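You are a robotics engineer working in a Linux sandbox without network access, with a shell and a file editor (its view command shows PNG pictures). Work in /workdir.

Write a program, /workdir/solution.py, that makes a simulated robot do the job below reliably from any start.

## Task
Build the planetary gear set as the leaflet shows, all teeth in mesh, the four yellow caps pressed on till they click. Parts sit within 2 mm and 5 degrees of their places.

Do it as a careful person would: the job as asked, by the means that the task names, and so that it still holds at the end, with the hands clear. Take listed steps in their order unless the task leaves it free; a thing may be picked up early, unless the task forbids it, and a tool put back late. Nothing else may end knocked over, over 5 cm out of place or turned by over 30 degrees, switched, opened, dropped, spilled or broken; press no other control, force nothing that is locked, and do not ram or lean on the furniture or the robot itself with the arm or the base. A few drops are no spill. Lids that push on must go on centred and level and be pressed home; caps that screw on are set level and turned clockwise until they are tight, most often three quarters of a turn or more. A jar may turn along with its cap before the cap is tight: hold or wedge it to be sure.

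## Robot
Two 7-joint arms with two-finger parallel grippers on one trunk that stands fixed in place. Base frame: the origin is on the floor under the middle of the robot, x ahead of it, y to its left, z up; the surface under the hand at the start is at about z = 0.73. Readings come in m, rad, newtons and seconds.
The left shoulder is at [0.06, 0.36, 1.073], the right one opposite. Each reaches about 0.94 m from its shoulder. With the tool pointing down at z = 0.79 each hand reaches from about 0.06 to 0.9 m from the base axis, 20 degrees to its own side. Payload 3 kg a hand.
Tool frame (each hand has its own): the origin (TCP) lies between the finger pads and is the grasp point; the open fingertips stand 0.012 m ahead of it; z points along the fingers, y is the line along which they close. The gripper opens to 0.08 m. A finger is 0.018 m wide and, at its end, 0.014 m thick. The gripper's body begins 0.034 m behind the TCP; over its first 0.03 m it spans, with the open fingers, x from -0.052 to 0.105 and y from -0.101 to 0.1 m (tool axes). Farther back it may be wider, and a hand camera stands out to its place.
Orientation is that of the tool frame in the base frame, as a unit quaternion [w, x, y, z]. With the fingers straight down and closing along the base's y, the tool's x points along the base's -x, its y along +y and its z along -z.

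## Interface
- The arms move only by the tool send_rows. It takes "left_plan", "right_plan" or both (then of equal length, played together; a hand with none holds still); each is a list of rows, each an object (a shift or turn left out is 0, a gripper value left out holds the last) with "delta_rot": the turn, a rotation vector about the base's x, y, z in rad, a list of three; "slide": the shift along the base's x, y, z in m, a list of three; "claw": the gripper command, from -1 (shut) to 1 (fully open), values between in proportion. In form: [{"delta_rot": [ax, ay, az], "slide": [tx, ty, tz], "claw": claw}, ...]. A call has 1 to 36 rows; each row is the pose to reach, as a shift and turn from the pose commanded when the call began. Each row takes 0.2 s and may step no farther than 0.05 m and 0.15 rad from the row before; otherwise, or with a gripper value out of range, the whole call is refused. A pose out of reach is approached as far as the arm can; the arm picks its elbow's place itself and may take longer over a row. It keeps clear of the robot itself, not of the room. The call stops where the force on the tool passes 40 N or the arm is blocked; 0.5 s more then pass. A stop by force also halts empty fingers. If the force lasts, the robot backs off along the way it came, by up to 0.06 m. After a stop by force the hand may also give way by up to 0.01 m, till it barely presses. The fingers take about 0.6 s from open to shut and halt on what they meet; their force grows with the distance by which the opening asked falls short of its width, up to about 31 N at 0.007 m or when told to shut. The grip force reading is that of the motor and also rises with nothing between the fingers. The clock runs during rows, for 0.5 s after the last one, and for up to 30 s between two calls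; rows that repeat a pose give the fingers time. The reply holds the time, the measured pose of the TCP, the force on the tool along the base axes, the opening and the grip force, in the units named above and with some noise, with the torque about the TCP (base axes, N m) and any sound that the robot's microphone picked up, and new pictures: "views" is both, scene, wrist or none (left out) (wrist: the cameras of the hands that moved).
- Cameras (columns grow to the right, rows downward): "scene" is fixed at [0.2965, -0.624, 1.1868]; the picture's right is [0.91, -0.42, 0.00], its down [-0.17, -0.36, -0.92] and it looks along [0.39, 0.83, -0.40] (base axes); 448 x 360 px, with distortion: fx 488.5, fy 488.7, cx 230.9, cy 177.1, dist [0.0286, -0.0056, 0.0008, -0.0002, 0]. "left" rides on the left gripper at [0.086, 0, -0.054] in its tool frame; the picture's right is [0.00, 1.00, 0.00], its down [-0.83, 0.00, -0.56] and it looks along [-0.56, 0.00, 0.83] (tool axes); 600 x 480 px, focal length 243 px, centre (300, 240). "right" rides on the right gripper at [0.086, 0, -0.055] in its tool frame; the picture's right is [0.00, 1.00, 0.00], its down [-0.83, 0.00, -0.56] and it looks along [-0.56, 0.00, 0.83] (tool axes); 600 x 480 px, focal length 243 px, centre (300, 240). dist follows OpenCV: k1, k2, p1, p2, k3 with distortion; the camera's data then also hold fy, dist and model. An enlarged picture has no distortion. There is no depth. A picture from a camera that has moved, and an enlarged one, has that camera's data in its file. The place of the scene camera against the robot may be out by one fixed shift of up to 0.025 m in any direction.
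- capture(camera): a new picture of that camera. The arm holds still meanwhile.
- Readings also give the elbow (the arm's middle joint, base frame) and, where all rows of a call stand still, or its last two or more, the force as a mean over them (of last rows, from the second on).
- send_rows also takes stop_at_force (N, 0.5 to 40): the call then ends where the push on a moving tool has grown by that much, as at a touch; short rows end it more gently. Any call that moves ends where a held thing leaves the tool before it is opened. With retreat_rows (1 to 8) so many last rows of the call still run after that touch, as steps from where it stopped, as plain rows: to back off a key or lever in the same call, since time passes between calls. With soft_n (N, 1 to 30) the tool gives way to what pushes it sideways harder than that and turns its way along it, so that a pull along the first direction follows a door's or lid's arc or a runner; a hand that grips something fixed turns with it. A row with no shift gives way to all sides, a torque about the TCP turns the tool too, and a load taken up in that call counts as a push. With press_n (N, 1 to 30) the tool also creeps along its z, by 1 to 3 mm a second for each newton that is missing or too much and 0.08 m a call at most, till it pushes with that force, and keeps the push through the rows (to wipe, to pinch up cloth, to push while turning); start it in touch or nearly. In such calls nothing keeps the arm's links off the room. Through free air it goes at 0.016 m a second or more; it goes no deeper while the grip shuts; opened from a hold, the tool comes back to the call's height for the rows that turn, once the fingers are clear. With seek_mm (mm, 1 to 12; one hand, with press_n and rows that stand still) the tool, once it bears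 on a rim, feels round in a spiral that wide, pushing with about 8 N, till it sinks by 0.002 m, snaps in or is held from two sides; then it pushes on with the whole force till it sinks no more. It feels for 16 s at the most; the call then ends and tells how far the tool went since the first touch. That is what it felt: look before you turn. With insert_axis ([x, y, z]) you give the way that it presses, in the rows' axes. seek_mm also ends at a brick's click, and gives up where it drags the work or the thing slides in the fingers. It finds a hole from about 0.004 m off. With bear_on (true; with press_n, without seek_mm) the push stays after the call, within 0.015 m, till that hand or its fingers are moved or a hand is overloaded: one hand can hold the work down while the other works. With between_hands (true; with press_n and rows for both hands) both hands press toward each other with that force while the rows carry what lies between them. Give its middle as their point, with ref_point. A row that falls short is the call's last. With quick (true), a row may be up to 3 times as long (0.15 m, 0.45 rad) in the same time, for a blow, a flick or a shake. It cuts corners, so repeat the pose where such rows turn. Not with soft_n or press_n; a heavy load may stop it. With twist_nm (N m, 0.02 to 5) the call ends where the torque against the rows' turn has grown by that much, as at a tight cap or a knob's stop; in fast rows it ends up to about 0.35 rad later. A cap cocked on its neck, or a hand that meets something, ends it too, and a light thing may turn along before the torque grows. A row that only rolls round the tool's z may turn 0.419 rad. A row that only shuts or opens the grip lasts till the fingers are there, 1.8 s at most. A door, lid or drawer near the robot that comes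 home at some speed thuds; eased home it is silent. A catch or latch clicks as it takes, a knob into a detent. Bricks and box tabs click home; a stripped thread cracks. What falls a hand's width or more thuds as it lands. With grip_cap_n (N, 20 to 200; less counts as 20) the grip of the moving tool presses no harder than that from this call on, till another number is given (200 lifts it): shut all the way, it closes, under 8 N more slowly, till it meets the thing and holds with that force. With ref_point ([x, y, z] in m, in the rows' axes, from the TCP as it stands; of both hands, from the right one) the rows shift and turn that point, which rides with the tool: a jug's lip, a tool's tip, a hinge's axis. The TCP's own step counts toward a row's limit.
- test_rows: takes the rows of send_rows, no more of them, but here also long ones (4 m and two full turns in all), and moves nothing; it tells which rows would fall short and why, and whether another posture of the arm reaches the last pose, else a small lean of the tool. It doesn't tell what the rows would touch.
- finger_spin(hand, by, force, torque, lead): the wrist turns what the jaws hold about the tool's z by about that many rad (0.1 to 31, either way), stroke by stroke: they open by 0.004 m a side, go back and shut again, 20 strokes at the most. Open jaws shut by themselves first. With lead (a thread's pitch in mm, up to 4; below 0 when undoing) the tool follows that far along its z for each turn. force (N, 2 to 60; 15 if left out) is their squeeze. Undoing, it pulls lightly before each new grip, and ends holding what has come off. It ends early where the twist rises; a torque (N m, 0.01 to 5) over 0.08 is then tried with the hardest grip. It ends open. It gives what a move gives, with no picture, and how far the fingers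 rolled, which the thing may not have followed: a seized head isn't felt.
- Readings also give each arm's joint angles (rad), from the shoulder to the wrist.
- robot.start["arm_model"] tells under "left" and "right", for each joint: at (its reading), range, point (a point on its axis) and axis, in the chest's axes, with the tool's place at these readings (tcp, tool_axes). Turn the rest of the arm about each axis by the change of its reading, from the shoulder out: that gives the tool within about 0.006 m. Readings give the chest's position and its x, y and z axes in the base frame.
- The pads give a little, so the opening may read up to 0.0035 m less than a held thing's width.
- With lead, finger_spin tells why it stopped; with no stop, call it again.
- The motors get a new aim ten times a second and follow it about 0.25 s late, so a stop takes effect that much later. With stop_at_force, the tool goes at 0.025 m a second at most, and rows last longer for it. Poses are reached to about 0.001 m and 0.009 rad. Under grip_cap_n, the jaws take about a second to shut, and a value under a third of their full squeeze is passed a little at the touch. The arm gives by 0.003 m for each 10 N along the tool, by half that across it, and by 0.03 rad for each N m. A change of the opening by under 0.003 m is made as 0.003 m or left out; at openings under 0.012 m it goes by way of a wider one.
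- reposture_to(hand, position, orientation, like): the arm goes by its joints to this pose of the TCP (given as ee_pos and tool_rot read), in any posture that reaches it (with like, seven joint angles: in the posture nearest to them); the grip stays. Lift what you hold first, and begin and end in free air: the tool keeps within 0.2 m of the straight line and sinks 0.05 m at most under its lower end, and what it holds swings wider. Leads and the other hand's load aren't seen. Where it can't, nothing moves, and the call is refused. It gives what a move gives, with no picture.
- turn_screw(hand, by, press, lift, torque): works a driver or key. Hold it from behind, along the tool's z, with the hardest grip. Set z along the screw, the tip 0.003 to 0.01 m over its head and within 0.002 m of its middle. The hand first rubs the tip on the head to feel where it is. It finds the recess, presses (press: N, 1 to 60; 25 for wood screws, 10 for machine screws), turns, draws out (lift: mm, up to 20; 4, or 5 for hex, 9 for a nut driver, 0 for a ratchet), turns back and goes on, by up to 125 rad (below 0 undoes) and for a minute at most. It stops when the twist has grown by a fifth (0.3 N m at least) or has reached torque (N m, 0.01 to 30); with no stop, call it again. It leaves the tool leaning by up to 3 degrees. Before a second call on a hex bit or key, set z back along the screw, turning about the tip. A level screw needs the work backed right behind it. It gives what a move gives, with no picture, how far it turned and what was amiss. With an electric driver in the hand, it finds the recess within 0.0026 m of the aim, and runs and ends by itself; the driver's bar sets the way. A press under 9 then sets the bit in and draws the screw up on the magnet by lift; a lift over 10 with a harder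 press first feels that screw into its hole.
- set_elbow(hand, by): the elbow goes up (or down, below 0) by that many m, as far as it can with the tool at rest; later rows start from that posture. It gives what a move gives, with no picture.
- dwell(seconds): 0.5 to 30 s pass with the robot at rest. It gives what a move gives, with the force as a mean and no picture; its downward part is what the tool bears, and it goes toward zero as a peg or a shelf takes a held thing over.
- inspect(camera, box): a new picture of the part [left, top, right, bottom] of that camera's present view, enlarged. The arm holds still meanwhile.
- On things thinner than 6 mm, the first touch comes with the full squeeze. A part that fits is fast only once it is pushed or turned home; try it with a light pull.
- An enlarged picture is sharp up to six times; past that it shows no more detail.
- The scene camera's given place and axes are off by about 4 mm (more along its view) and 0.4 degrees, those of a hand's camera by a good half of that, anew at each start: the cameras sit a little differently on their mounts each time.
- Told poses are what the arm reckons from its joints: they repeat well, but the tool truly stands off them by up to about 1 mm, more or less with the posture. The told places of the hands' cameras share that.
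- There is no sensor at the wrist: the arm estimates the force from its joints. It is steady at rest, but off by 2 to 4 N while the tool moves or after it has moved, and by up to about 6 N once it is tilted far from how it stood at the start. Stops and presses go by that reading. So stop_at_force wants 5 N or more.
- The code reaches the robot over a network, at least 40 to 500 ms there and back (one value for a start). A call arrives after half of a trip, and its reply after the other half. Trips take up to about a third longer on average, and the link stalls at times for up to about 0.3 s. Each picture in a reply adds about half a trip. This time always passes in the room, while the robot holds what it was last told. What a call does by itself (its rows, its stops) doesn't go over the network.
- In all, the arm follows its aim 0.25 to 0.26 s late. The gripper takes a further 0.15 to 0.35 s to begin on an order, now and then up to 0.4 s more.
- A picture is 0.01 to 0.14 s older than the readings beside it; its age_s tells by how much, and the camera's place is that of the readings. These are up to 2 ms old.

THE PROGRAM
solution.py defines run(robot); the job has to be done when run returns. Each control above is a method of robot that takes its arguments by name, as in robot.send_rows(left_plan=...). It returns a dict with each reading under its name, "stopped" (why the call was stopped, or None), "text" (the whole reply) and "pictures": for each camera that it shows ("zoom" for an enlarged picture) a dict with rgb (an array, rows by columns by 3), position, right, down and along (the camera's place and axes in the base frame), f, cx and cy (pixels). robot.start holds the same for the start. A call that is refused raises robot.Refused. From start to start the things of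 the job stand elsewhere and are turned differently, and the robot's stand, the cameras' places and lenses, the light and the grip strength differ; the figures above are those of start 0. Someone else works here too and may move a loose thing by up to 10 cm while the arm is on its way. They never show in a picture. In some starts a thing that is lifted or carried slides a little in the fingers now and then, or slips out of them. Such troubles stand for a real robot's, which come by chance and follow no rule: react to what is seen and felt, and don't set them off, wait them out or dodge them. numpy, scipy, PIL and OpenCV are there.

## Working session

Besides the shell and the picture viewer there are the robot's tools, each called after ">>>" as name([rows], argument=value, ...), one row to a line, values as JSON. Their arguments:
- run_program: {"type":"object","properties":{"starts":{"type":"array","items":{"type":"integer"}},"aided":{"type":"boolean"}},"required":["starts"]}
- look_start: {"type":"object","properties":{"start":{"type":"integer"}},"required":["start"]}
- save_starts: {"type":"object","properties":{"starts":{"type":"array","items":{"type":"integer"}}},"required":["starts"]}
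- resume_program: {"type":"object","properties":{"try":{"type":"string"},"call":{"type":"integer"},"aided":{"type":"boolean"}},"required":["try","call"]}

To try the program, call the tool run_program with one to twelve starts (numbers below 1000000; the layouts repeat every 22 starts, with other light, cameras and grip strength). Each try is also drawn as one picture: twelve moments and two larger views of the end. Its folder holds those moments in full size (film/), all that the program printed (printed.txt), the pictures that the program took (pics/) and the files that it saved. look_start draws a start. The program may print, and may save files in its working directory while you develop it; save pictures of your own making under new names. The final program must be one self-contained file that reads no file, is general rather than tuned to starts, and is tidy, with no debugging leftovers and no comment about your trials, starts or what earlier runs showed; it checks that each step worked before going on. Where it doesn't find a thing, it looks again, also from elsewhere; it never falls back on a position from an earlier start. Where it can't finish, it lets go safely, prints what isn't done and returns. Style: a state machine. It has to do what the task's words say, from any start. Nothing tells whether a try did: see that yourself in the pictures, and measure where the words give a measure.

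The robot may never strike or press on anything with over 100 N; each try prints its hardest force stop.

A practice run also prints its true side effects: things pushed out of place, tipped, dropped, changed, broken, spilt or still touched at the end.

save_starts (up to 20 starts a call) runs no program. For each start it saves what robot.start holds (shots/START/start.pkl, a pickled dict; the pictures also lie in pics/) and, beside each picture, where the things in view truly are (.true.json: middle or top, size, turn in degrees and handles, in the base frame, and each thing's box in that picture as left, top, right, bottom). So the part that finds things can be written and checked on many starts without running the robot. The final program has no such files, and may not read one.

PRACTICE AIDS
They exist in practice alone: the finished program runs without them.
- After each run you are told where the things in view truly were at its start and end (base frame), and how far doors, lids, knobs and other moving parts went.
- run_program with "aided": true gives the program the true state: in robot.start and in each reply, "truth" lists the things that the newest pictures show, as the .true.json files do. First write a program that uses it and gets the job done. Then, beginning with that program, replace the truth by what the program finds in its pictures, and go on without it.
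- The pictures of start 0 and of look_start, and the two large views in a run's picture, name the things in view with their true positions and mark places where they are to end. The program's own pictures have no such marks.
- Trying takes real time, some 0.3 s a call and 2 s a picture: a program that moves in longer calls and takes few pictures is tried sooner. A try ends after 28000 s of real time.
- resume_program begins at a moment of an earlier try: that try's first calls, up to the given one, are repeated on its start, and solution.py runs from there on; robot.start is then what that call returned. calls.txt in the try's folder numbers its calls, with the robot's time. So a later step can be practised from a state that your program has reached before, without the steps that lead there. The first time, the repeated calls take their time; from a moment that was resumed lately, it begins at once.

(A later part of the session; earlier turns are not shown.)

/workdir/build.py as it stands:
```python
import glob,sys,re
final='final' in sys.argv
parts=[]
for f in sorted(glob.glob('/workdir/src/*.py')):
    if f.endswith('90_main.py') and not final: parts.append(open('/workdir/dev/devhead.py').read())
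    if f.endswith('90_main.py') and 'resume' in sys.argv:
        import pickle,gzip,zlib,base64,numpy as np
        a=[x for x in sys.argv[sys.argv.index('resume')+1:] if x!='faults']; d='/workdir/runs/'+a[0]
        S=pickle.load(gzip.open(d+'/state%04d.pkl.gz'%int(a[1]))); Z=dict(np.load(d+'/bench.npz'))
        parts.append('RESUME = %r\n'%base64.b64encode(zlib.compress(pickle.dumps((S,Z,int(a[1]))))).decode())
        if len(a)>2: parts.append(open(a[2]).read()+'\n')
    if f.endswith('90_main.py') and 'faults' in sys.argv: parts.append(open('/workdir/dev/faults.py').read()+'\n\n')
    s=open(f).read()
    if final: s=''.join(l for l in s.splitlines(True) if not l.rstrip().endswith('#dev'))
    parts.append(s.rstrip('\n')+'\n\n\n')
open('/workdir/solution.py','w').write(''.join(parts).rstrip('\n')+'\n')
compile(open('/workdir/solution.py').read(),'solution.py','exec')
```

```bash
cd /workdir && cp -r src backup/src_024 && python3 build.py final && wc solution.py && cat src/10_core.py src/20_shape.py src/25_parts.py src/27_kinds.py
```

```text
  2033  12701 101158 solution.py
import contextlib
import copy
import dataclasses
import functools

import cv2
import numpy as np
from scipy.spatial import ConvexHull
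from scipy.spatial.transform import Rotation

MM = 1e-3
UP = np.array([0.0, 0.0, 1.0])
DOWN = np.diag([-1.0, 1.0, -1.0])   # the tool with its fingers straight down
TABLE = 0.73
BOARD = TABLE + 9 * MM
rad, deg = np.radians, np.degrees


# ---------------------------------------------------------------- frames

def unit(v):
    v = np.asarray(v, float)
    return v / np.maximum(np.linalg.norm(v, axis=-1, keepdims=True), 1e-12)


def turn(rotvec):
    return Rotation.from_rotvec(np.asarray(rotvec, float)).as_matrix()


def rotvec(matrix):
    return Rotation.from_matrix(matrix).as_rotvec()


def turn_between(a, b):
    """The shortest turn, as a rotation vector, that takes direction a to b."""
    axis = np.cross(a, b)
    if np.linalg.norm(axis) < 1e-9:
        return np.zeros(3) if np.dot(a, b) > 0 else np.pi * unit(np.cross(a, [0.6, 0.8, 0.1]))
    return unit(axis) * np.arctan2(np.linalg.norm(axis), np.dot(a, b))


def heading(angle):
    return np.array([np.cos(angle), np.sin(angle), 0.0])


def span(a, b, step):
    """Values from a to b, both included, at most a step apart."""
    return np.linspace(a, b, 1 + int(np.ceil(abs(b - a) / step - 1e-9)))


def lattice(*axes):
    """Every combination of the values on the axes, one to a row."""
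    return np.stack(np.meshgrid(*axes, indexing='ij'), axis=-1).reshape(-1, len(axes)).astype(float)


def wrap(angle, period=2 * np.pi):
    return (angle + period / 2) % period - period / 2


class Pose:
    """A rigid placement: p is the origin, the columns of R are the axes."""

    def __init__(self, p=(0, 0, 0), R=None):
        self.p = np.array(p, float)
        self.R = np.eye(3) if R is None else np.array(R, float)

    def __matmul__(self, other):
        return Pose(self.p + self.R @ other.p, self.R @ other.R)

    def __call__(self, points):
        return np.asarray(points, float) @ self.R.T + self.p

    def inv(self):
        return Pose(-self.R.T @ self.p, self.R.T)

    def local(self, points):
        return (np.asarray(points, float) - self.p) @ self.R

    def shifted(self, by):
        return Pose(self.p + by, self.R)

    def turned(self, by, about):
        R = turn(by)
        return Pose(about + R @ (self.p - about), R @ self.R)

    @property
    def axis(self):
        return self.R[:, 2]

    @property
    def tilt(self):
        return float(np.arccos(np.clip(self.R[2, 2], -1, 1)))

    @property
    def yaw(self):
        return float(np.arctan2(self.R[1, 0], self.R[0, 0]))


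# ---------------------------------------------------------------- shapes of the parts

class Shape:
    """Edges and solid of a part. It is built in mm, z along its axis from its foot, and kept in m."""

    SPACING = 1.6

    def __init__(self):
        self.edge = np.zeros((0, 4, 3))   # point, tangent and the normals of the two faces that meet
        self.fine = np.zeros(0, bool)     # edges that depend on the turn about the axis
        self.tubes = np.zeros((0, 6))     # the solid: x, y, z0, z1, inner and outer radius
        self.walls = np.zeros((0, 5))     # round walls that give an outline: x, y, z0, z1, radius
        self.flats = np.zeros((0, 3))     # points on faces that belong to no tube

    def add_edges(self, points, tangents, n1, n2, fine):
        rows = np.stack(np.broadcast_arrays(np.asarray(points) * MM, unit(tangents), unit(n1), unit(n2)), axis=1)
        self.edge = np.concatenate([self.edge, rows])
        self.fine = np.concatenate([self.fine, np.full(len(rows), fine)])

    def line(self, a, b, n1, n2, count=None):
        a, b = np.array(a, float), np.array(b, float)
        count = count or max(1, round(np.linalg.norm(b - a) / self.SPACING))
        self.add_edges(a + np.outer((np.arange(count) + 0.5) / count, b - a), b - a, n1, n2, True)

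    def lathe(self, profile, at=(0, 0), count=40, arc=(0, 2 * np.pi), fine=False):
        """A circle for each inner corner of a (radius, z) profile that has the solid to its left."""
        profile = np.array(profile, float)
        step = unit(np.diff(profile, axis=0))
        angle = arc[0] + (np.arange(count) + 0.5) / count * (arc[1] - arc[0])
        out = np.column_stack([np.cos(angle), np.sin(angle), 0 * angle])
        for (r, z), a, b in zip(profile[1:-1], step[:-1], step[1:]):
            self.add_edges(out * r + [at[0], at[1], z], np.cross(UP, out),
                           out * a[1] - UP * a[0], out * b[1] - UP * b[0], fine)

    def tube(self, z0, z1, inner, outer, at=(0, 0), wall=True):
        self.tubes = np.vstack([self.tubes, np.array([*at, z0, z1, inner, outer]) * MM])
        if wall:
            self.walls = np.vstack([self.walls, np.array([*at, z0, z1, outer]) * MM])

    def teeth(self, count, root, tip, z0, z1, widths, roof):
        """Teeth with roof-shaped ends; widths are the half widths at the root, the middle and the tip."""
        radii = (root, (root + tip) / 2, tip)
        for angle in np.arange(count) * 2 * np.pi / count:
            e, s = heading(angle), heading(angle + np.pi / 2)
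            out = e * np.sign(tip - root)
            for side in (s, -s):
                flank = [e * r + side * w for r, w in zip(radii, widths)]
                for a, b in zip(flank[:-1], flank[1:]):
                    self.line(a + UP * (z1 - roof), b + UP * (z1 - roof), side, side + UP, 1)
                self.line(flank[2] + UP * (z0 + roof), flank[2] + UP * (z1 - roof), out, side + 0.6 * out, 3)
            self.line(e * root + UP * z1, e * tip + UP * z1, UP + s, UP - s, 2)
            middle = e * (0.6 * root + 0.4 * tip)
            self.tube(z0 + roof / 2, z1 - roof / 2, 0, 1.25 * widths[0], middle[:2], wall=False)

    def join(self, other, at, fine):
        """Adds another shape at an offset (in m), with or without its fine edges."""
        edge = other.edge[fine | ~other.fine]
        edge[:, 0] += at
        self.edge = np.concatenate([self.edge, edge])
        self.fine = np.concatenate([self.fine, np.zeros(len(edge), bool)])
        self.tubes = np.vstack([self.tubes, other.tubes + [*at, at[2], 0, 0]])
        self.walls = np.vstack([self.walls, other.walls + [*at, at[2], 0]])

    def surface(self):
        """Points about a millimetre apart all over the solid."""
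        points = [self.flats]
        for x, y, z0, z1, inner, outer in self.tubes:
            ends = [(r, z) for r in span(inner, outer, MM) for z in (z0, z1)]
            for r, z in ends + [(outer, z) for z in span(z0, z1, MM)]:
                angle = np.linspace(0, 2 * np.pi, 4 + int(2 * np.pi * r / MM))
                points.append(np.column_stack([x + r * np.cos(angle), y + r * np.sin(angle), z + 0 * angle]))
        return np.concatenate(points)

    def hides(self, points, eye):
        """Which of the points are hidden from the eye by the solid; all in the shape's frame."""
        x, y, z0, z1, inner, outer = self.tubes.T
        margin = 0.25 * MM
        ray = eye - points
        dz = np.where(np.abs(ray[:, 2:]) < 1e-9, 1e-9, ray[:, 2:])
        ta, tb = (z0 + margin - points[:, 2:]) / dz, (z1 - margin - points[:, 2:]) / dz
        lo, hi = np.maximum(np.minimum(ta, tb), 0), np.minimum(np.maximum(ta, tb), 1)
        ox, oy = points[:, :1] - x, points[:, 1:2] - y
        a = ray[:, :1] ** 2 + ray[:, 1:2] ** 2 + 1e-12
        b, c = ox * ray[:, :1] + oy * ray[:, 1:2], ox ** 2 + oy ** 2

        def radius2(t):
            return (a * t + 2 * b) * t + c

        near = radius2(np.minimum(np.maximum(-b / a, lo), hi))
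        far = np.maximum(radius2(lo), radius2(hi))
        return ((lo < hi) & (near < (outer - margin) ** 2) & (far > (inner + margin) ** 2)).any(axis=1)

    def seen_edges(self, eye, fine=True, every=1):
        """Points and tangents of the edges and outlines that show from the eye (the shape's frame)."""
        edge = (self.edge if fine else self.edge[~self.fine])[::every]
        ray = unit(eye - edge[:, 0])
        facing = np.einsum('nkj,nj->nk', edge[:, 2:], ray).max(axis=1) > 0.05
        points, tangents = [edge[facing, 0]], [edge[facing, 1]]
        for x, y, z0, z1, r in self.walls:
            distance = np.hypot(eye[0] - x, eye[1] - y)
            if distance > 1.05 * r:
                count = max(1, round((z1 - z0) / (0.6 * every * self.SPACING * MM)))
                z = z0 + (np.arange(count) + 0.5) / count * (z1 - z0)
                for side in (-1, 1):
                    angle = np.arctan2(eye[1] - y, eye[0] - x) + side * np.arccos(r / distance)
                    points.append(np.outer(z, UP) + heading(angle) * r + [x, y, 0])
                    tangents.append(np.tile(UP, (count, 1)))
        points, tangents = np.concatenate(points), np.concatenate(tangents)
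        keep = ~self.hides(points, eye) & (np.abs(np.sum(tangents * unit(eye - points), axis=1)) < 0.96)
        return points[keep], tangents[keep]


def bored_profile(outside, bore, bevel):
    """A closed profile: the outside from foot to top, then down a bevelled bore."""
    height = outside[-1][1]
    inside = [(bore + bevel, height), (bore, height - bevel), (bore, bevel), (bore + bevel, 0)]
    return inside[-1:] + outside + inside + outside[:1]


def disc_profile(radius, z0, z1, bevel=0.42):
    return [(radius - bevel, z0), (radius, z0 + bevel), (radius, z1 - bevel), (radius - bevel, z1)]


def hub_profile(radius, z0, z1, bevel=0.42):
    return [(radius, z0), (radius, z1 - bevel), (radius - bevel, z1)]


def thrust_shape():
    s = Shape()
    s.lathe(bored_profile(disc_profile(13, 0, 4), 6.15, 0.65))
    s.tube(0, 4, 6.15, 13)
    return s


def bearing_shape():
    s = Shape()
    s.lathe(bored_profile(disc_profile(15.95, 0, 10), 6.15, 0.65))
    s.lathe([(15, 10), (13.45, 10), (13.05, 9.6), (8.95, 9.6), (8.55, 10), (7, 10)])
    s.lathe([(7, 0), (8.55, 0), (8.95, 0.4), (13.05, 0.4), (13.45, 0), (15, 0)])
    s.tube(0, 10, 6.15, 15.95)
    return s


def sun_shape():
    s = Shape()
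    s.lathe(bored_profile(disc_profile(13.75, 0, 14) + hub_profile(11, 14, 31), 6.15, 0.65))
    s.tube(0, 14, 6.15, 13.75, wall=False)
    s.tube(13.4, 31, 6.15, 11)
    s.teeth(16, 13.75, 17.6, 0, 14, (1.6, 1.3, 0.55), 1.9)
    return s


def bush_shape():
    s = Shape()
    s.lathe(bored_profile(disc_profile(9.52, 0, 4.1) + hub_profile(6.22, 4.1, 18.55), 4.12, 0.45), count=30)
    s.tube(0, 4.1, 4.12, 9.52)
    s.tube(3.5, 18.55, 4.12, 6.22)
    return s


def planet_shape():
    s = Shape()
    s.lathe(bored_profile(disc_profile(11.75, 0, 14), 6.3, 0.8))
    s.tube(0, 14, 6.3, 11.75, wall=False)
    s.teeth(14, 11.75, 15.6, 0, 14, (1.5, 1.35, 0.55), 1.8)
    return s


def ring_shape():
    s = Shape()
    s.lathe([(46.7, 0), (52, 0), (52, 16.7), (52, 29.4), (51.65, 29.75), (48.5, 29.75), (48.15, 29.4),
             (48.15, 16.3), (46.7, 16.3), (46.7, 0)], count=90)
    s.tube(0, 16.3, 46.7, 52)
    s.tube(15.7, 29.75, 48.15, 52)
    s.teeth(44, 46.7, 42.5, 0, 18, (1.8, 1.2, 0.7), 1.7)
    return s


def plate_shape():
    s = Shape()
    s.lathe([(16.5, 0), (16.5, 15), (11.9, 15), (11.3, 14.4), (11.3, 0), (16.5, 0)])
    s.tube(0, 15, 11.3, 16.5)
    for angle in np.arange(4) * np.pi / 2:
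        e, side = heading(angle), heading(angle + np.pi / 2)
        s.lathe([(8.5, 4.8), (4.35, 4.8), (4.35, 0), (8.5, 0)], 30 * e[:2], 16, fine=True)
        s.lathe([(0, 0), (8.5, 0), (8.5, 4.8), (0, 4.8)], 30 * e[:2], 14,
                (angle - np.pi / 2, angle + np.pi / 2), fine=True)
        s.tube(0, 4.8, 4.35, 8.5, 30 * e[:2], wall=False)
        s.tube(0, 4.8, 0, 8.5, 19 * e[:2], wall=False)
        for n in (side, -side):
            s.line(14 * e + 8.5 * n + 4.8 * UP, 30 * e + 8.5 * n + 4.8 * UP, UP, n)
            s.line(14 * e + 8.5 * n, 30 * e + 8.5 * n, -UP, n)
    return s


def cap_shape():
    s = Shape()
    s.lathe([(4.12, 8), (4.12, 0.63), (4.75, 0), (7.15, 0), (7.5, 0.35), (7.5, 8.25), (7.5, 11), (6.3, 13), (0, 13)],
            count=30)
    s.tube(0, 11, 4.12, 7.5)
    s.tube(8, 13, 0, 6.3, wall=False)
    return s


def carrier_shape():
    s = Shape()
    s.lathe([(54.85, 24), (54.85, 31.5), (54.35, 32), (0, 32)], count=100)
    s.tube(24, 32, 0, 54.85)
    pins = [((0, 0), 6, 80, 1.5, 2.25)] + [(30 * heading(k * np.pi / 2)[:2], 3.95, 63, 1, 1.5) for k in range(4)]
    for k, (at, r, top, inset, drop) in enumerate(pins):
        s.lathe([(9, 32), (r, 32), (r, top - drop), (r - inset, top), (0, top)], at, 20, fine=k > 0)
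        s.tube(31.4, top - drop, 0, r, at)
        s.tube(top - drop - 1, top, 0, r - inset, at, wall=False)
    corners = np.array([(74.7, 64.7, 15.4), (-74.7, 64.7, 15.4), (-74.7, -64.7, 15.4), (74.7, -64.7, 15.4)])
    for a, b in zip(corners, np.roll(corners, -1, axis=0)):
        s.line(a, b, UP, np.cross(b - a, UP), 30)
    s.flats = lattice(span(-75, 75, 1), span(-65, 65, 1), [15.4]) * MM
    return s


class Band:
    """A stretch of a part's wall that the pads can hold: its radius and its ends, given in mm."""

    def __init__(self, radius, low, high, cost=0.0):
        self.radius, self.low, self.high, self.cost = radius * MM, low * MM, high * MM, cost


class Kind:
    """What is known of one sort of part. Lengths are given in mm and kept in m."""

    def __init__(self, name, shape, colour, radius, height, seat=0, entry=0, bands=(), count=1, period=0.0, phases=1,
                 two_sided=False, max_tilt=180, clarity=0.6):
        self.name, self.shape, self.colour, self.bands, self.count = name, shape, colour, bands, count
        self.radius, self.height = radius * MM, height * MM
        self.seat = seat * MM             # height of its foot over the table when it is in place
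        self.entry = entry * MM           # height of the top of what it is threaded on
        self.period = period              # turn about the axis after which it looks the same; 0: any
        self.phases = phases              # how many turns within a period a search tries
        self.two_sided = two_sided        # either end may be up
        self.max_tilt = rad(90 if two_sided else max_tilt)
        self.clarity = clarity            # the support that its edges get in a plain picture
        self.size = np.hypot(self.radius, self.height / 2)
        self.surface = shape.surface()
        self.outline = self.surface[ConvexHull(self.surface).vertices]

    def middle(self, pose):
        return pose.p + pose.axis * self.height / 2

    def with_middle(self, point, R):
        return Pose(point - R[:, 2] * self.height / 2, R)

    def end_for_end(self, pose):
        return self.with_middle(self.middle(pose), pose.R * [1, -1, -1])

    def righted(self, pose):
        """The same placement, described with the axis upward where either end will do."""
        return self.end_for_end(pose) if self.two_sided and pose.axis[2] < 0 else pose


CARRIER = Kind('carrier', carrier_shape(), 'blue', 55, 80, period=np.pi)
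THRUST = Kind('thrust ring', thrust_shape(), 'brass', 13, 4, 32, 80, [Band(13, 0, 4)], two_sided=True,
              clarity=0.72)
SUN = Kind('sun gear', sun_shape(), 'grey', 17.6, 31, 36, 80, [Band(11, 14, 30.5), Band(17.6, 0, 14, cost=1)],
           period=np.pi / 8)
BUSH = Kind('bush', bush_shape(), 'copper', 9.52, 18.55, 32, 63, [Band(6.22, 4.1, 18.1), Band(9.52, 0, 4.1, cost=2)],
            count=4)
PLANET = Kind('planet gear', planet_shape(), 'grey', 15.6, 14, 36, 63, [Band(15.6, 1.5, 12.5)], count=4,
              period=np.pi / 7, phases=4, two_sided=True)
RING = Kind('ring gear', ring_shape(), 'grey', 52, 29.75, 32, 63, period=np.pi / 22, max_tilt=30, clarity=0.56)
PLATE = Kind('carrier plate', plate_shape(), 'red', 38.5, 15, 50, 67, [Band(16.5, 4.8, 15)],
             period=np.pi / 2, phases=12)
CAP = Kind('cap', cap_shape(), 'yellow', 7.5, 13, 55.5, 63, [Band(7.5, 0.4, 11)], count=4, clarity=0.72)
BEARING = Kind('pilot bearing', bearing_shape(), 'grey', 16, 10, 67, 80, [Band(15.95, 0.4, 9.6)], two_sided=True,
               clarity=0.68)
THRUST_STAND = 8 * MM   # height of the stand on which the thrust ring may wait
LEAFLET_ORDER = (THRUST, SUN, BUSH, PLANET, RING, PLATE, CAP, BEARING)


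def seat_place(kind, pin):
    """Where a part's foot belongs in the carrier's frame: on one of the four pins, or in the middle for None."""
    return UP * kind.seat + (0 if pin is None else 30 * MM * heading(pin * np.pi / 2))


def assembly(seats):
    """The carrier and its seated parts as one thing. The ring gear has play, so it only counts as a solid."""
    whole = copy.copy(CARRIER)
    whole.shape = copy.copy(CARRIER.shape)
    for kind, pin in seats:
        shape = kind.shape
        if kind is RING:
            shape = Shape()
            shape.tube(0, 17, 43, 53, wall=False)
            shape.tube(16, 30.5, 47, 53, wall=False)
        whole.shape.join(shape, seat_place(kind, pin), fine=kind is PLATE)
    return whole


class Part:
    def __init__(self, kind, pose):
        self.kind, self.pose = kind, kind.righted(pose)

    @property
    def middle(self):
        return self.kind.middle(self.pose)

    @property
    def outline(self):
        return self.pose(self.kind.outline)

    def agrees_with(self, other, within):
        return (self.kind is other.kind and np.linalg.norm(self.middle - other.middle) < within
                and abs(self.pose.axis @ other.pose.axis) > np.cos(rad(10)))

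    def hides(self, points, view):
        return self.kind.shape.hides(self.pose.local(points), self.pose.local(view.camera.p))
```

```bash
cd /workdir && cat src/30_view.py src/35_fit.py src/50_hand.py
```

```text
# ---------------------------------------------------------------- pictures

class View:
    """A picture with the true place of its camera, and the strength of the edges in it."""

    def __init__(self, rgb, f, centre, told, correction, table_chroma=None):
        self.rgb, self.f, self.centre = rgb, f, np.array(centre, float)
        self.told, self.camera = told, told @ correction
        self.table_chroma, self.labels, self.gradients = table_chroma, None, {}
        self.tool = self.gap = None   # the hand that carried the camera

    def project(self, points):
        local = self.camera.local(points)
        return self.f * local[..., :2] / np.maximum(local[..., 2:], 1e-4) + self.centre

    def rays(self, pixels):
        flat = (np.asarray(pixels, float) - self.centre) / self.f
        return unit(np.concatenate([flat, np.ones_like(flat[..., :1])], axis=-1)) @ self.camera.R.T

    def on_level(self, pixels, z):
        rays = self.rays(pixels)
        return self.camera.p + rays * ((z - self.camera.p[2]) / np.minimum(rays[..., 2:], -1e-3))

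    def inside(self, pixels, border=2):
        height, width = self.rgb.shape[:2]
        return ((pixels > border) & (pixels < [width - 1 - border, height - 1 - border])).all(axis=-1)

    def scale(self, point):
        """Pixels to the metre at a point."""
        return self.f / self.camera.local(point)[2]

    def gradient(self, blur):
        """Colour gradients along x and y, in units of the picture's grain."""
        if blur not in self.gradients:
            image = cv2.GaussianBlur(np.sqrt(self.rgb.astype(np.float32) + 20), (0, 0), blur)
            gx, gy = cv2.Sobel(image, -1, 1, 0), cv2.Sobel(image, -1, 0, 1)
            grain = max(float(np.median(np.sqrt((gx ** 2 + gy ** 2).sum(axis=2))[::3, ::3])), 0.12)
            self.gradients[blur] = gx / grain, gy / grain
        return self.gradients[blur]

    def nearest_edges(self, pixels, normals, reach):
        """For each pixel the offset along its normal to the most likely edge, and that edge's worth (0 to 1)."""
        blur = 1.0 if reach < 4 else 1.5
        span = int(np.ceil(2 * reach)) + 2
        offsets = np.arange(-span, span + 1, dtype=np.float32)
        along = normals[:, ::-1] * [1, -1]
        gx = gy = 0
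        for side in (-2.0, 0.0, 2.0):
            grid = ((pixels + side * along)[:, None] + offsets[:, None] * normals[:, None]).astype(np.float32)
            x, y = (cv2.remap(g, grid, None, cv2.INTER_LINEAR) / 3 for g in self.gradient(blur))
            gx, gy = gx + x, gy + y
        nx, ny = normals[:, :1, None], normals[:, 1:, None]
        across = np.linalg.norm(gx * nx + gy * ny, axis=2)
        strength = np.maximum(across - 1.5 * np.linalg.norm(gx * ny - gy * nx, axis=2) - 0.5, 0)
        left, middle, right = across[:, :-2], across[:, 1:-1], across[:, 2:]
        peak = (middle >= left) & (middle > right)
        worth = peak * strength[:, 1:-1] / (strength[:, 1:-1] + 2.5)
        place = offsets[1:-1] + peak * 0.5 * (right - left) / np.maximum(2 * middle - left - right, 1e-6)
        best = np.argmax(worth * np.exp(-0.5 * (place / reach) ** 2), axis=1)
        rows = np.arange(len(best))
        return place[rows, best], worth[rows, best]


class Matches:
    """The visible edge points of a placed shape, matched to the edges of one view."""

    def __init__(self, view, shape, pose, reach, hidden=None, fine=True, every=1):
        local, tangents = shape.seen_edges(pose.local(view.camera.p), fine, every)
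        points = pose(local)
        pixels = view.project(points)
        keep = view.inside(pixels)
        if hidden is not None:
            keep &= ~hidden(points, view)
        self.points, self.pixels = points[keep], pixels[keep]
        along = unit(view.project(self.points + tangents[keep] @ pose.R.T * 1e-4) - self.pixels)
        self.normals = along[:, ::-1] * [1, -1]
        self.offset = self.worth = np.zeros(0)
        if keep.any():
            self.offset, self.worth = view.nearest_edges(self.pixels, self.normals, reach)
        self.weight = self.worth * np.exp(-0.5 * (self.offset / reach) ** 2)
        seen = view.camera.local(self.points)
        depth = seen[:, 2:]
        slope = np.hstack([self.normals, -np.sum(self.normals * seen[:, :2], axis=1, keepdims=True) / depth])
        self.slope = (slope * view.f / depth) @ view.camera.R.T   # pixels along the normal for a shift of the point

    def jacobian(self, pivot):
        return np.hstack([self.slope, np.cross(self.points - pivot, self.slope)])


# ---------------------------------------------------------------- fitting shapes to pictures

def solve_step(jacobian, matches, stiffness):
    weight = np.concatenate([m.weight for m in matches])
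    offset = np.concatenate([m.offset for m in matches])
    return np.linalg.solve(jacobian.T @ (jacobian * weight[:, None]) + np.diag(np.square(stiffness)),
                           jacobian.T @ (weight * offset))


def refine(views, kind, pose, reach=1.0 * MM, hidden=None, level=False, fine=True, every=1, final=1.5):
    """Draws a pose that is about `reach` off onto the edges of the views. Returns it and its matches."""
    pixels = max(reach * views[0].scale(kind.middle(pose)), final)
    steps = np.geomspace(pixels, final, 2 + int(2.5 * np.log(pixels / final)))
    for pixels in (*steps, final):
        matches = [Matches(v, kind.shape, pose, pixels, hidden, fine, every) for v in views]
        pivot = kind.middle(pose)
        stiffness = pixels * np.array([150, 150, 150, 1e6 if level else 6, 1e6 if level else 6, 6])
        step = solve_step(np.vstack([m.jacobian(pivot) for m in matches]), matches, stiffness)
        pose = pose.turned(step[3:], pivot).shifted(step[:3])
    return pose, matches


def quality(matches):
    """The mean support that the pictures give the visible edges: about 0.6 for a good fit."""
    weight = np.concatenate([m.weight for m in matches])
    return float(weight.sum() / max(len(weight), 30))


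def evidence(matches):
    """Support beyond chance, summed over the edges, so that a pose that explains more wins."""
    return float(sum((m.weight - 0.25).sum() for m in matches))


def best_phase(views, kind, pose, hidden=None):
    """The pose turned about its axis so that teeth or arms lie on the pictured ones."""
    tries = [pose.turned(pose.axis * kind.period * k / 6, pose.p) for k in range(6)]
    reach = max(1.5, kind.period / 14 * kind.radius * views[0].scale(kind.middle(pose)))
    return max(tries, key=lambda t: evidence([Matches(v, kind.shape, t, reach, hidden) for v in views]))


def refine_around(view, kind, pose, hidden, level=False):
    """Like refine for a pose that may be some mm off: it starts from places all round, farther if need be."""
    final = max(2, 0.5 * MM * view.scale(kind.middle(pose)))
    best = []
    for spread in (2.5 * MM, 4.5 * MM, 1.2 * MM):
        shifts = [view.camera.R @ heading(k * np.pi / 3 + len(best) / 2) * spread for k in range(6)]
        fits = [refine([view], kind, pose.shifted(shift), 1.5 * MM, hidden, level, every=3, final=final)
                for shift in [0] + shifts]
        best.append(refine([view], kind, max(fits, key=lambda fit: evidence(fit[1]))[0], 0.7 * MM, hidden, level))
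        if quality(best[-1][1]) > 0.8 * kind.clarity:
            break
    return max(best, key=lambda fit: evidence(fit[1]))


class EdgeSearch:
    """Slides shapes over one view, redrawn as a camera aimed straight at the sought place would see it."""

    BINS = 8

    def __init__(self, view, near, size, slack, taken):
        self.near = np.array(near, float)
        ahead = self.near - view.camera.p
        self.pixel = max(0.3 * MM, size / 70)
        self.margin = int(slack / self.pixel)
        half = int(1.25 * size / self.pixel) + self.margin
        R = turn(turn_between(view.camera.axis, unit(ahead))) @ view.camera.R
        self.face = View(None, np.linalg.norm(ahead) / self.pixel, (half, half), Pose(view.camera.p, R), Pose())
        grid = np.dstack(np.meshgrid(np.arange(2 * half + 1), np.arange(2 * half + 1)))
        source = view.project(view.camera.p + self.face.rays(grid))
        smooth = cv2.GaussianBlur(view.rgb, (0, 0), max(0.4 * self.pixel * view.scale(self.near), 0.3))
        self.face.rgb = cv2.remap(smooth, source.astype(np.float32), None, cv2.INTER_LINEAR,
                                  borderMode=cv2.BORDER_REPLICATE)
        gx, gy = self.face.gradient(0.6)
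        maps = []
        for angle in np.arange(self.BINS) * np.pi / self.BINS:
            c, s = np.float32(np.cos(angle)), np.float32(np.sin(angle))
            strength = np.maximum(np.linalg.norm(gx * c + gy * s, axis=2) - np.linalg.norm(gx * s - gy * c, axis=2), 0)
            worth = strength / (strength + 5) * view.inside(source)
            maps.append(cv2.GaussianBlur(worth, (0, 0), 1.0) - 0.6 * cv2.GaussianBlur(worth, (0, 0), 5.0) - 0.03)
        self.windows = np.lib.stride_tricks.sliding_window_view(
            np.array(maps, np.float32), (2 * self.margin + 1,) * 2, axis=(1, 2))
        self.free = np.ones(self.windows.shape[-2:], np.uint8)
        for point in taken:
            centre = self.face.project(point) - half + self.margin
            cv2.circle(self.free, np.clip(centre, -999, 999).astype(int).tolist(), int(0.4 * size / self.pixel), 0, -1)

    def slide(self, kind, R, fine):
        """The best score of the part in this attitude, and its pose there."""
        pose = kind.with_middle(self.near, R)
        local, tangents = kind.shape.seen_edges(pose.local(self.face.camera.p), fine, 2)
        pixels = self.face.project(pose(local))
        along = self.face.project(pose(local + 1e-4 * tangents)) - pixels
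        bins = np.round(np.arctan2(along[:, 0], -along[:, 1]) / np.pi * self.BINS).astype(int) % self.BINS
        x, y = np.clip(np.round(pixels).astype(int) - self.margin, 0, self.windows.shape[1] - 1).T
        scores = self.free * self.windows[bins, y, x].sum(axis=0) / np.sqrt(len(bins) + 1)
        row, column = np.unravel_index(np.argmax(scores), scores.shape)
        pixel = self.face.centre + [column - self.margin, row - self.margin]
        return scores[row, column], kind.with_middle(self.face.on_level(pixel, self.near[2]), R)


def attitudes(kind, spacing):
    """Attitudes that cover the directions in which the part's axis may point."""
    for tilt in np.linspace(0, kind.max_tilt, 1 + round(kind.max_tilt / spacing)):
        count = max(1, round(2 * np.pi * np.sin(tilt) / spacing))
        for angle in np.arange(count) * 2 * np.pi / count:
            yield turn(heading(angle) * tilt)


def distinct(found, count):
    """The best few of some scored poses that differ from each other."""
    poses = []
    for _, pose in sorted(found, key=lambda f: -f[0]):
        if all(pose.axis @ other.axis < np.cos(rad(4)) or np.linalg.norm(pose.p - other.p) > 3 * MM
               for other in poses):
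            poses.append(pose)
        if len(poses) == count:
            break
    return poses


def search_part(view, kind, near, slack, hidden, taken=(), possible=lambda pose: True):
    """The pose of a part whose middle is within `slack` of a point, however it lies, and its matches.

    The search passes over the points that are taken, and prefers the poses that are possible."""
    search = EdgeSearch(view, near, kind.size, slack, taken)
    spins = [turn(UP * kind.period * k / kind.phases) for k in range(kind.phases)]
    fine = kind.phases > 1

    def worth(fit):
        return possible(fit[0]), evidence(fit[1])

    def best_fits(poses):
        fits = [refine([view], kind, pose, 3.5 * search.pixel, hidden, fine=fine, every=2, final=2.0) for pose in poses]
        poses = [pose for pose, _ in sorted(fits, key=worth)[-3:]]
        if kind.period:
            poses = [best_phase([view], kind, pose, hidden) for pose in poses]
        return [refine([view], kind, pose, 2 * search.pixel, hidden) for pose in poses]

    found = [search.slide(kind, R @ spin, fine) for R in attitudes(kind, rad(11)) for spin in spins]
    upright = distinct(found[:len(spins)], 1)
    nudges = [turn(heading(k * np.pi / 3) * rad(5)) for k in range(6)]
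    found += [search.slide(kind, nudge @ pose.R, fine) for pose in distinct(found, 6) for nudge in nudges]
    fits = best_fits(upright + distinct(found, 8))
    if kind.max_tilt > np.pi / 2:
        fits += best_fits([kind.end_for_end(max(fits, key=worth)[0])])
    return max(fits, key=worth)


def fit_carrier_and_mount(views, pose, correction):
    """The carrier's place on the table, the error of the camera's told place, and the least support in any view."""
    for pixels in (16, 16, 12, 12, 8, 8, 5, 5, 3, 2, 1.5, 1.2, 1.2):
        matches, rows = [], []
        for view in views:
            view.camera = view.told @ correction
            m = Matches(view, CARRIER.shape, pose, pixels, every=2 if pixels > 2 else 1)
            of_camera = -m.jacobian(view.camera.p).reshape(-1, 2, 3) @ view.camera.R
            rows.append(np.hstack([m.jacobian(pose.p)[:, [0, 1, 5]], of_camera.reshape(-1, 6)]))
            matches.append(m)
        step = solve_step(np.vstack(rows), matches, pixels * np.array([100, 100, 10, 200, 200, 200, 250, 250, 250]))
        pose = pose.turned(UP * step[2], pose.p).shifted([step[0], step[1], 0])
        correction = correction @ Pose(step[3:6], turn(step[6:]))
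    return pose, correction, min(quality([Matches(view, CARRIER.shape, pose, 3)]) for view in views)


# ---------------------------------------------------------------- the hand, and where it can be

def block_points(x, y, z, step):
    """Points on the faces of a block that is given by its extents in mm."""
    points = lattice(span(*x, step), span(*y, step), span(*z, step))
    return points[((points == points.min(axis=0)) | (points == points.max(axis=0))).any(axis=1)] * MM


FINGER = np.vstack([block_points((-9, 9), (0, 14), (0, 12), 6), block_points((-9, 9), (2, 20), (-14, -7), 7),
                    block_points((-10, 10), (10, 26), (-28, -21), 8)])
BODY = np.vstack([block_points((-18, 18), (-101, 101), (-34, -34), 9),
                  block_points((-23, 23), (-101, 101), (-100, -60), 25),
                  block_points((-52, -29), (-27, 27), (-81, -45), 12),
                  lattice([74, 93], [-14, 0, 14], [-62]) * MM, lattice([88, 93], [-14, 0, 14], [-49]) * MM,
                  lattice([105], [-14, 0, 14], [-67]) * MM, lattice([40, 55], [0], [-78]) * MM,
                  block_points((-45, 45), (-88, 45), (-150, -108), 45),
                  block_points((-60, 60), (-60, 60), (-260, -190), 70)])
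WIDE_OPEN = 0.08
UPPER_ARM, FOREARM = 0.3265, 0.3925
WRIST, WRIST_OFFSET = 0.207, 0.088   # how far the wrist is behind the TCP, and off the tool's axis
SHOULDERS = {'left': np.array([0.06, 0.36, 1.073]), 'right': np.array([0.06, -0.36, 1.073])}
YAW_MIDDLE = {'left': rad(-45), 'right': rad(45)}   # the middle of the wrist's range, from the arm's direction


def finger_points(gap):
    finger = FINGER + [0, gap / 2, 0]
    return np.vstack([finger, finger * [1, -1, 1]])


def tool_axes(yaw, pitch=0.0):
    """The tool turned about the vertical and leaning so that, for a pitch over 0, its camera comes down."""
    return turn(np.multiply.outer(yaw, UP)) @ turn(np.multiply.outer(pitch, [0, -1, 0])) @ DOWN


def lean_and_yaw(R):
    """Splits tool axes into a lean from the vertical (a rotation vector) and a turn about it."""
    z = R[..., 2]
    lean = unit(np.cross(-UP, z)) * np.arccos(np.clip(-z[..., 2:], -1, 1))
    x = np.einsum('...ji,...j->...i', turn(lean), R[..., 0])
    return lean, np.arctan2(-x[..., 1], -x[..., 0])


def bearing_of(side, p):
    return np.arctan2(p[..., 1] - SHOULDERS[side][1], p[..., 0] - SHOULDERS[side][0])


def wrist_turn(side, p, R):
    """How far the tool is turned from the arm's direction, counted the way that the wrist can go."""
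    return wrap(lean_and_yaw(R)[1] - bearing_of(side, p) - YAW_MIDDLE[side]) + YAW_MIDDLE[side]


def posture_cost(side, p, R):
    """How awkward tool poses are for the arm: infinite where they are out of reach."""
    z = R[..., 2]
    arm = p - WRIST * z - SHOULDERS[side]
    arm -= WRIST_OFFSET * unit(arm - z * np.sum(arm * z, axis=-1, keepdims=True))
    length, outward = np.linalg.norm(arm, axis=-1), np.sum(z[..., :2] * unit(arm[..., :2]), axis=-1)
    slack = UPPER_ARM + FOREARM - length
    at_wrist = np.arccos(np.clip((length ** 2 + FOREARM ** 2 - UPPER_ARM ** 2) / (2 * length * FOREARM), -1, 1))
    bent_back = at_wrist + rad(12) - np.arcsin(arm[..., 2] / length) - np.arctan2(-z[..., 2], outward)
    twist = wrist_turn(side, p, R)
    across = np.maximum(-p[..., 1] * np.sign(SHOULDERS[side][1]) - 0.05, 0)
    cost = (0.6 * np.clip(1 - slack / 0.03, 0, 2) ** 2 + 0.4 * (twist / rad(120)) ** 2 + 0.5 * outward.clip(max=0) ** 2
            + np.minimum((across / 0.12) ** 2, 1.5) + (bent_back.clip(0) / rad(25)) ** 2)
    reached = (slack > 3 * MM) & (bent_back < rad(27)) & (np.abs(twist - YAW_MIDDLE[side]) < rad(150))
    return np.where(reached, cost, np.inf)


def fingers_hide(points, view):
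    """Which of the points lie behind the fingers or the hand's body."""
    points, eye, gap = view.tool.local(points), view.tool.local(view.camera.p), view.gap
    x, y, z = np.moveaxis(points + (eye - points) * span(0.01, 0.9, 0.015)[:, None, None], -1, 0)
    flare = np.clip(-z - 5 * MM, 0, 12 * MM)
    finger = (np.abs(y) > gap / 2 + 0.8 * flare + 0.3 * MM) & (np.abs(y) < gap / 2 + 16 * MM + flare)
    return (finger & (np.abs(x) < 10 * MM) & (z < 12.5 * MM) | (np.abs(x) < 20 * MM) & (z < -33 * MM)).any(axis=0)


def hidden_by(*things):
    """A test for the points that the hand, or any of these reliefs and parts, hides in a view."""
    return lambda points, view: np.any([fingers_hide(points, view)] + [thing.hides(points, view) for thing in things], 0)
```

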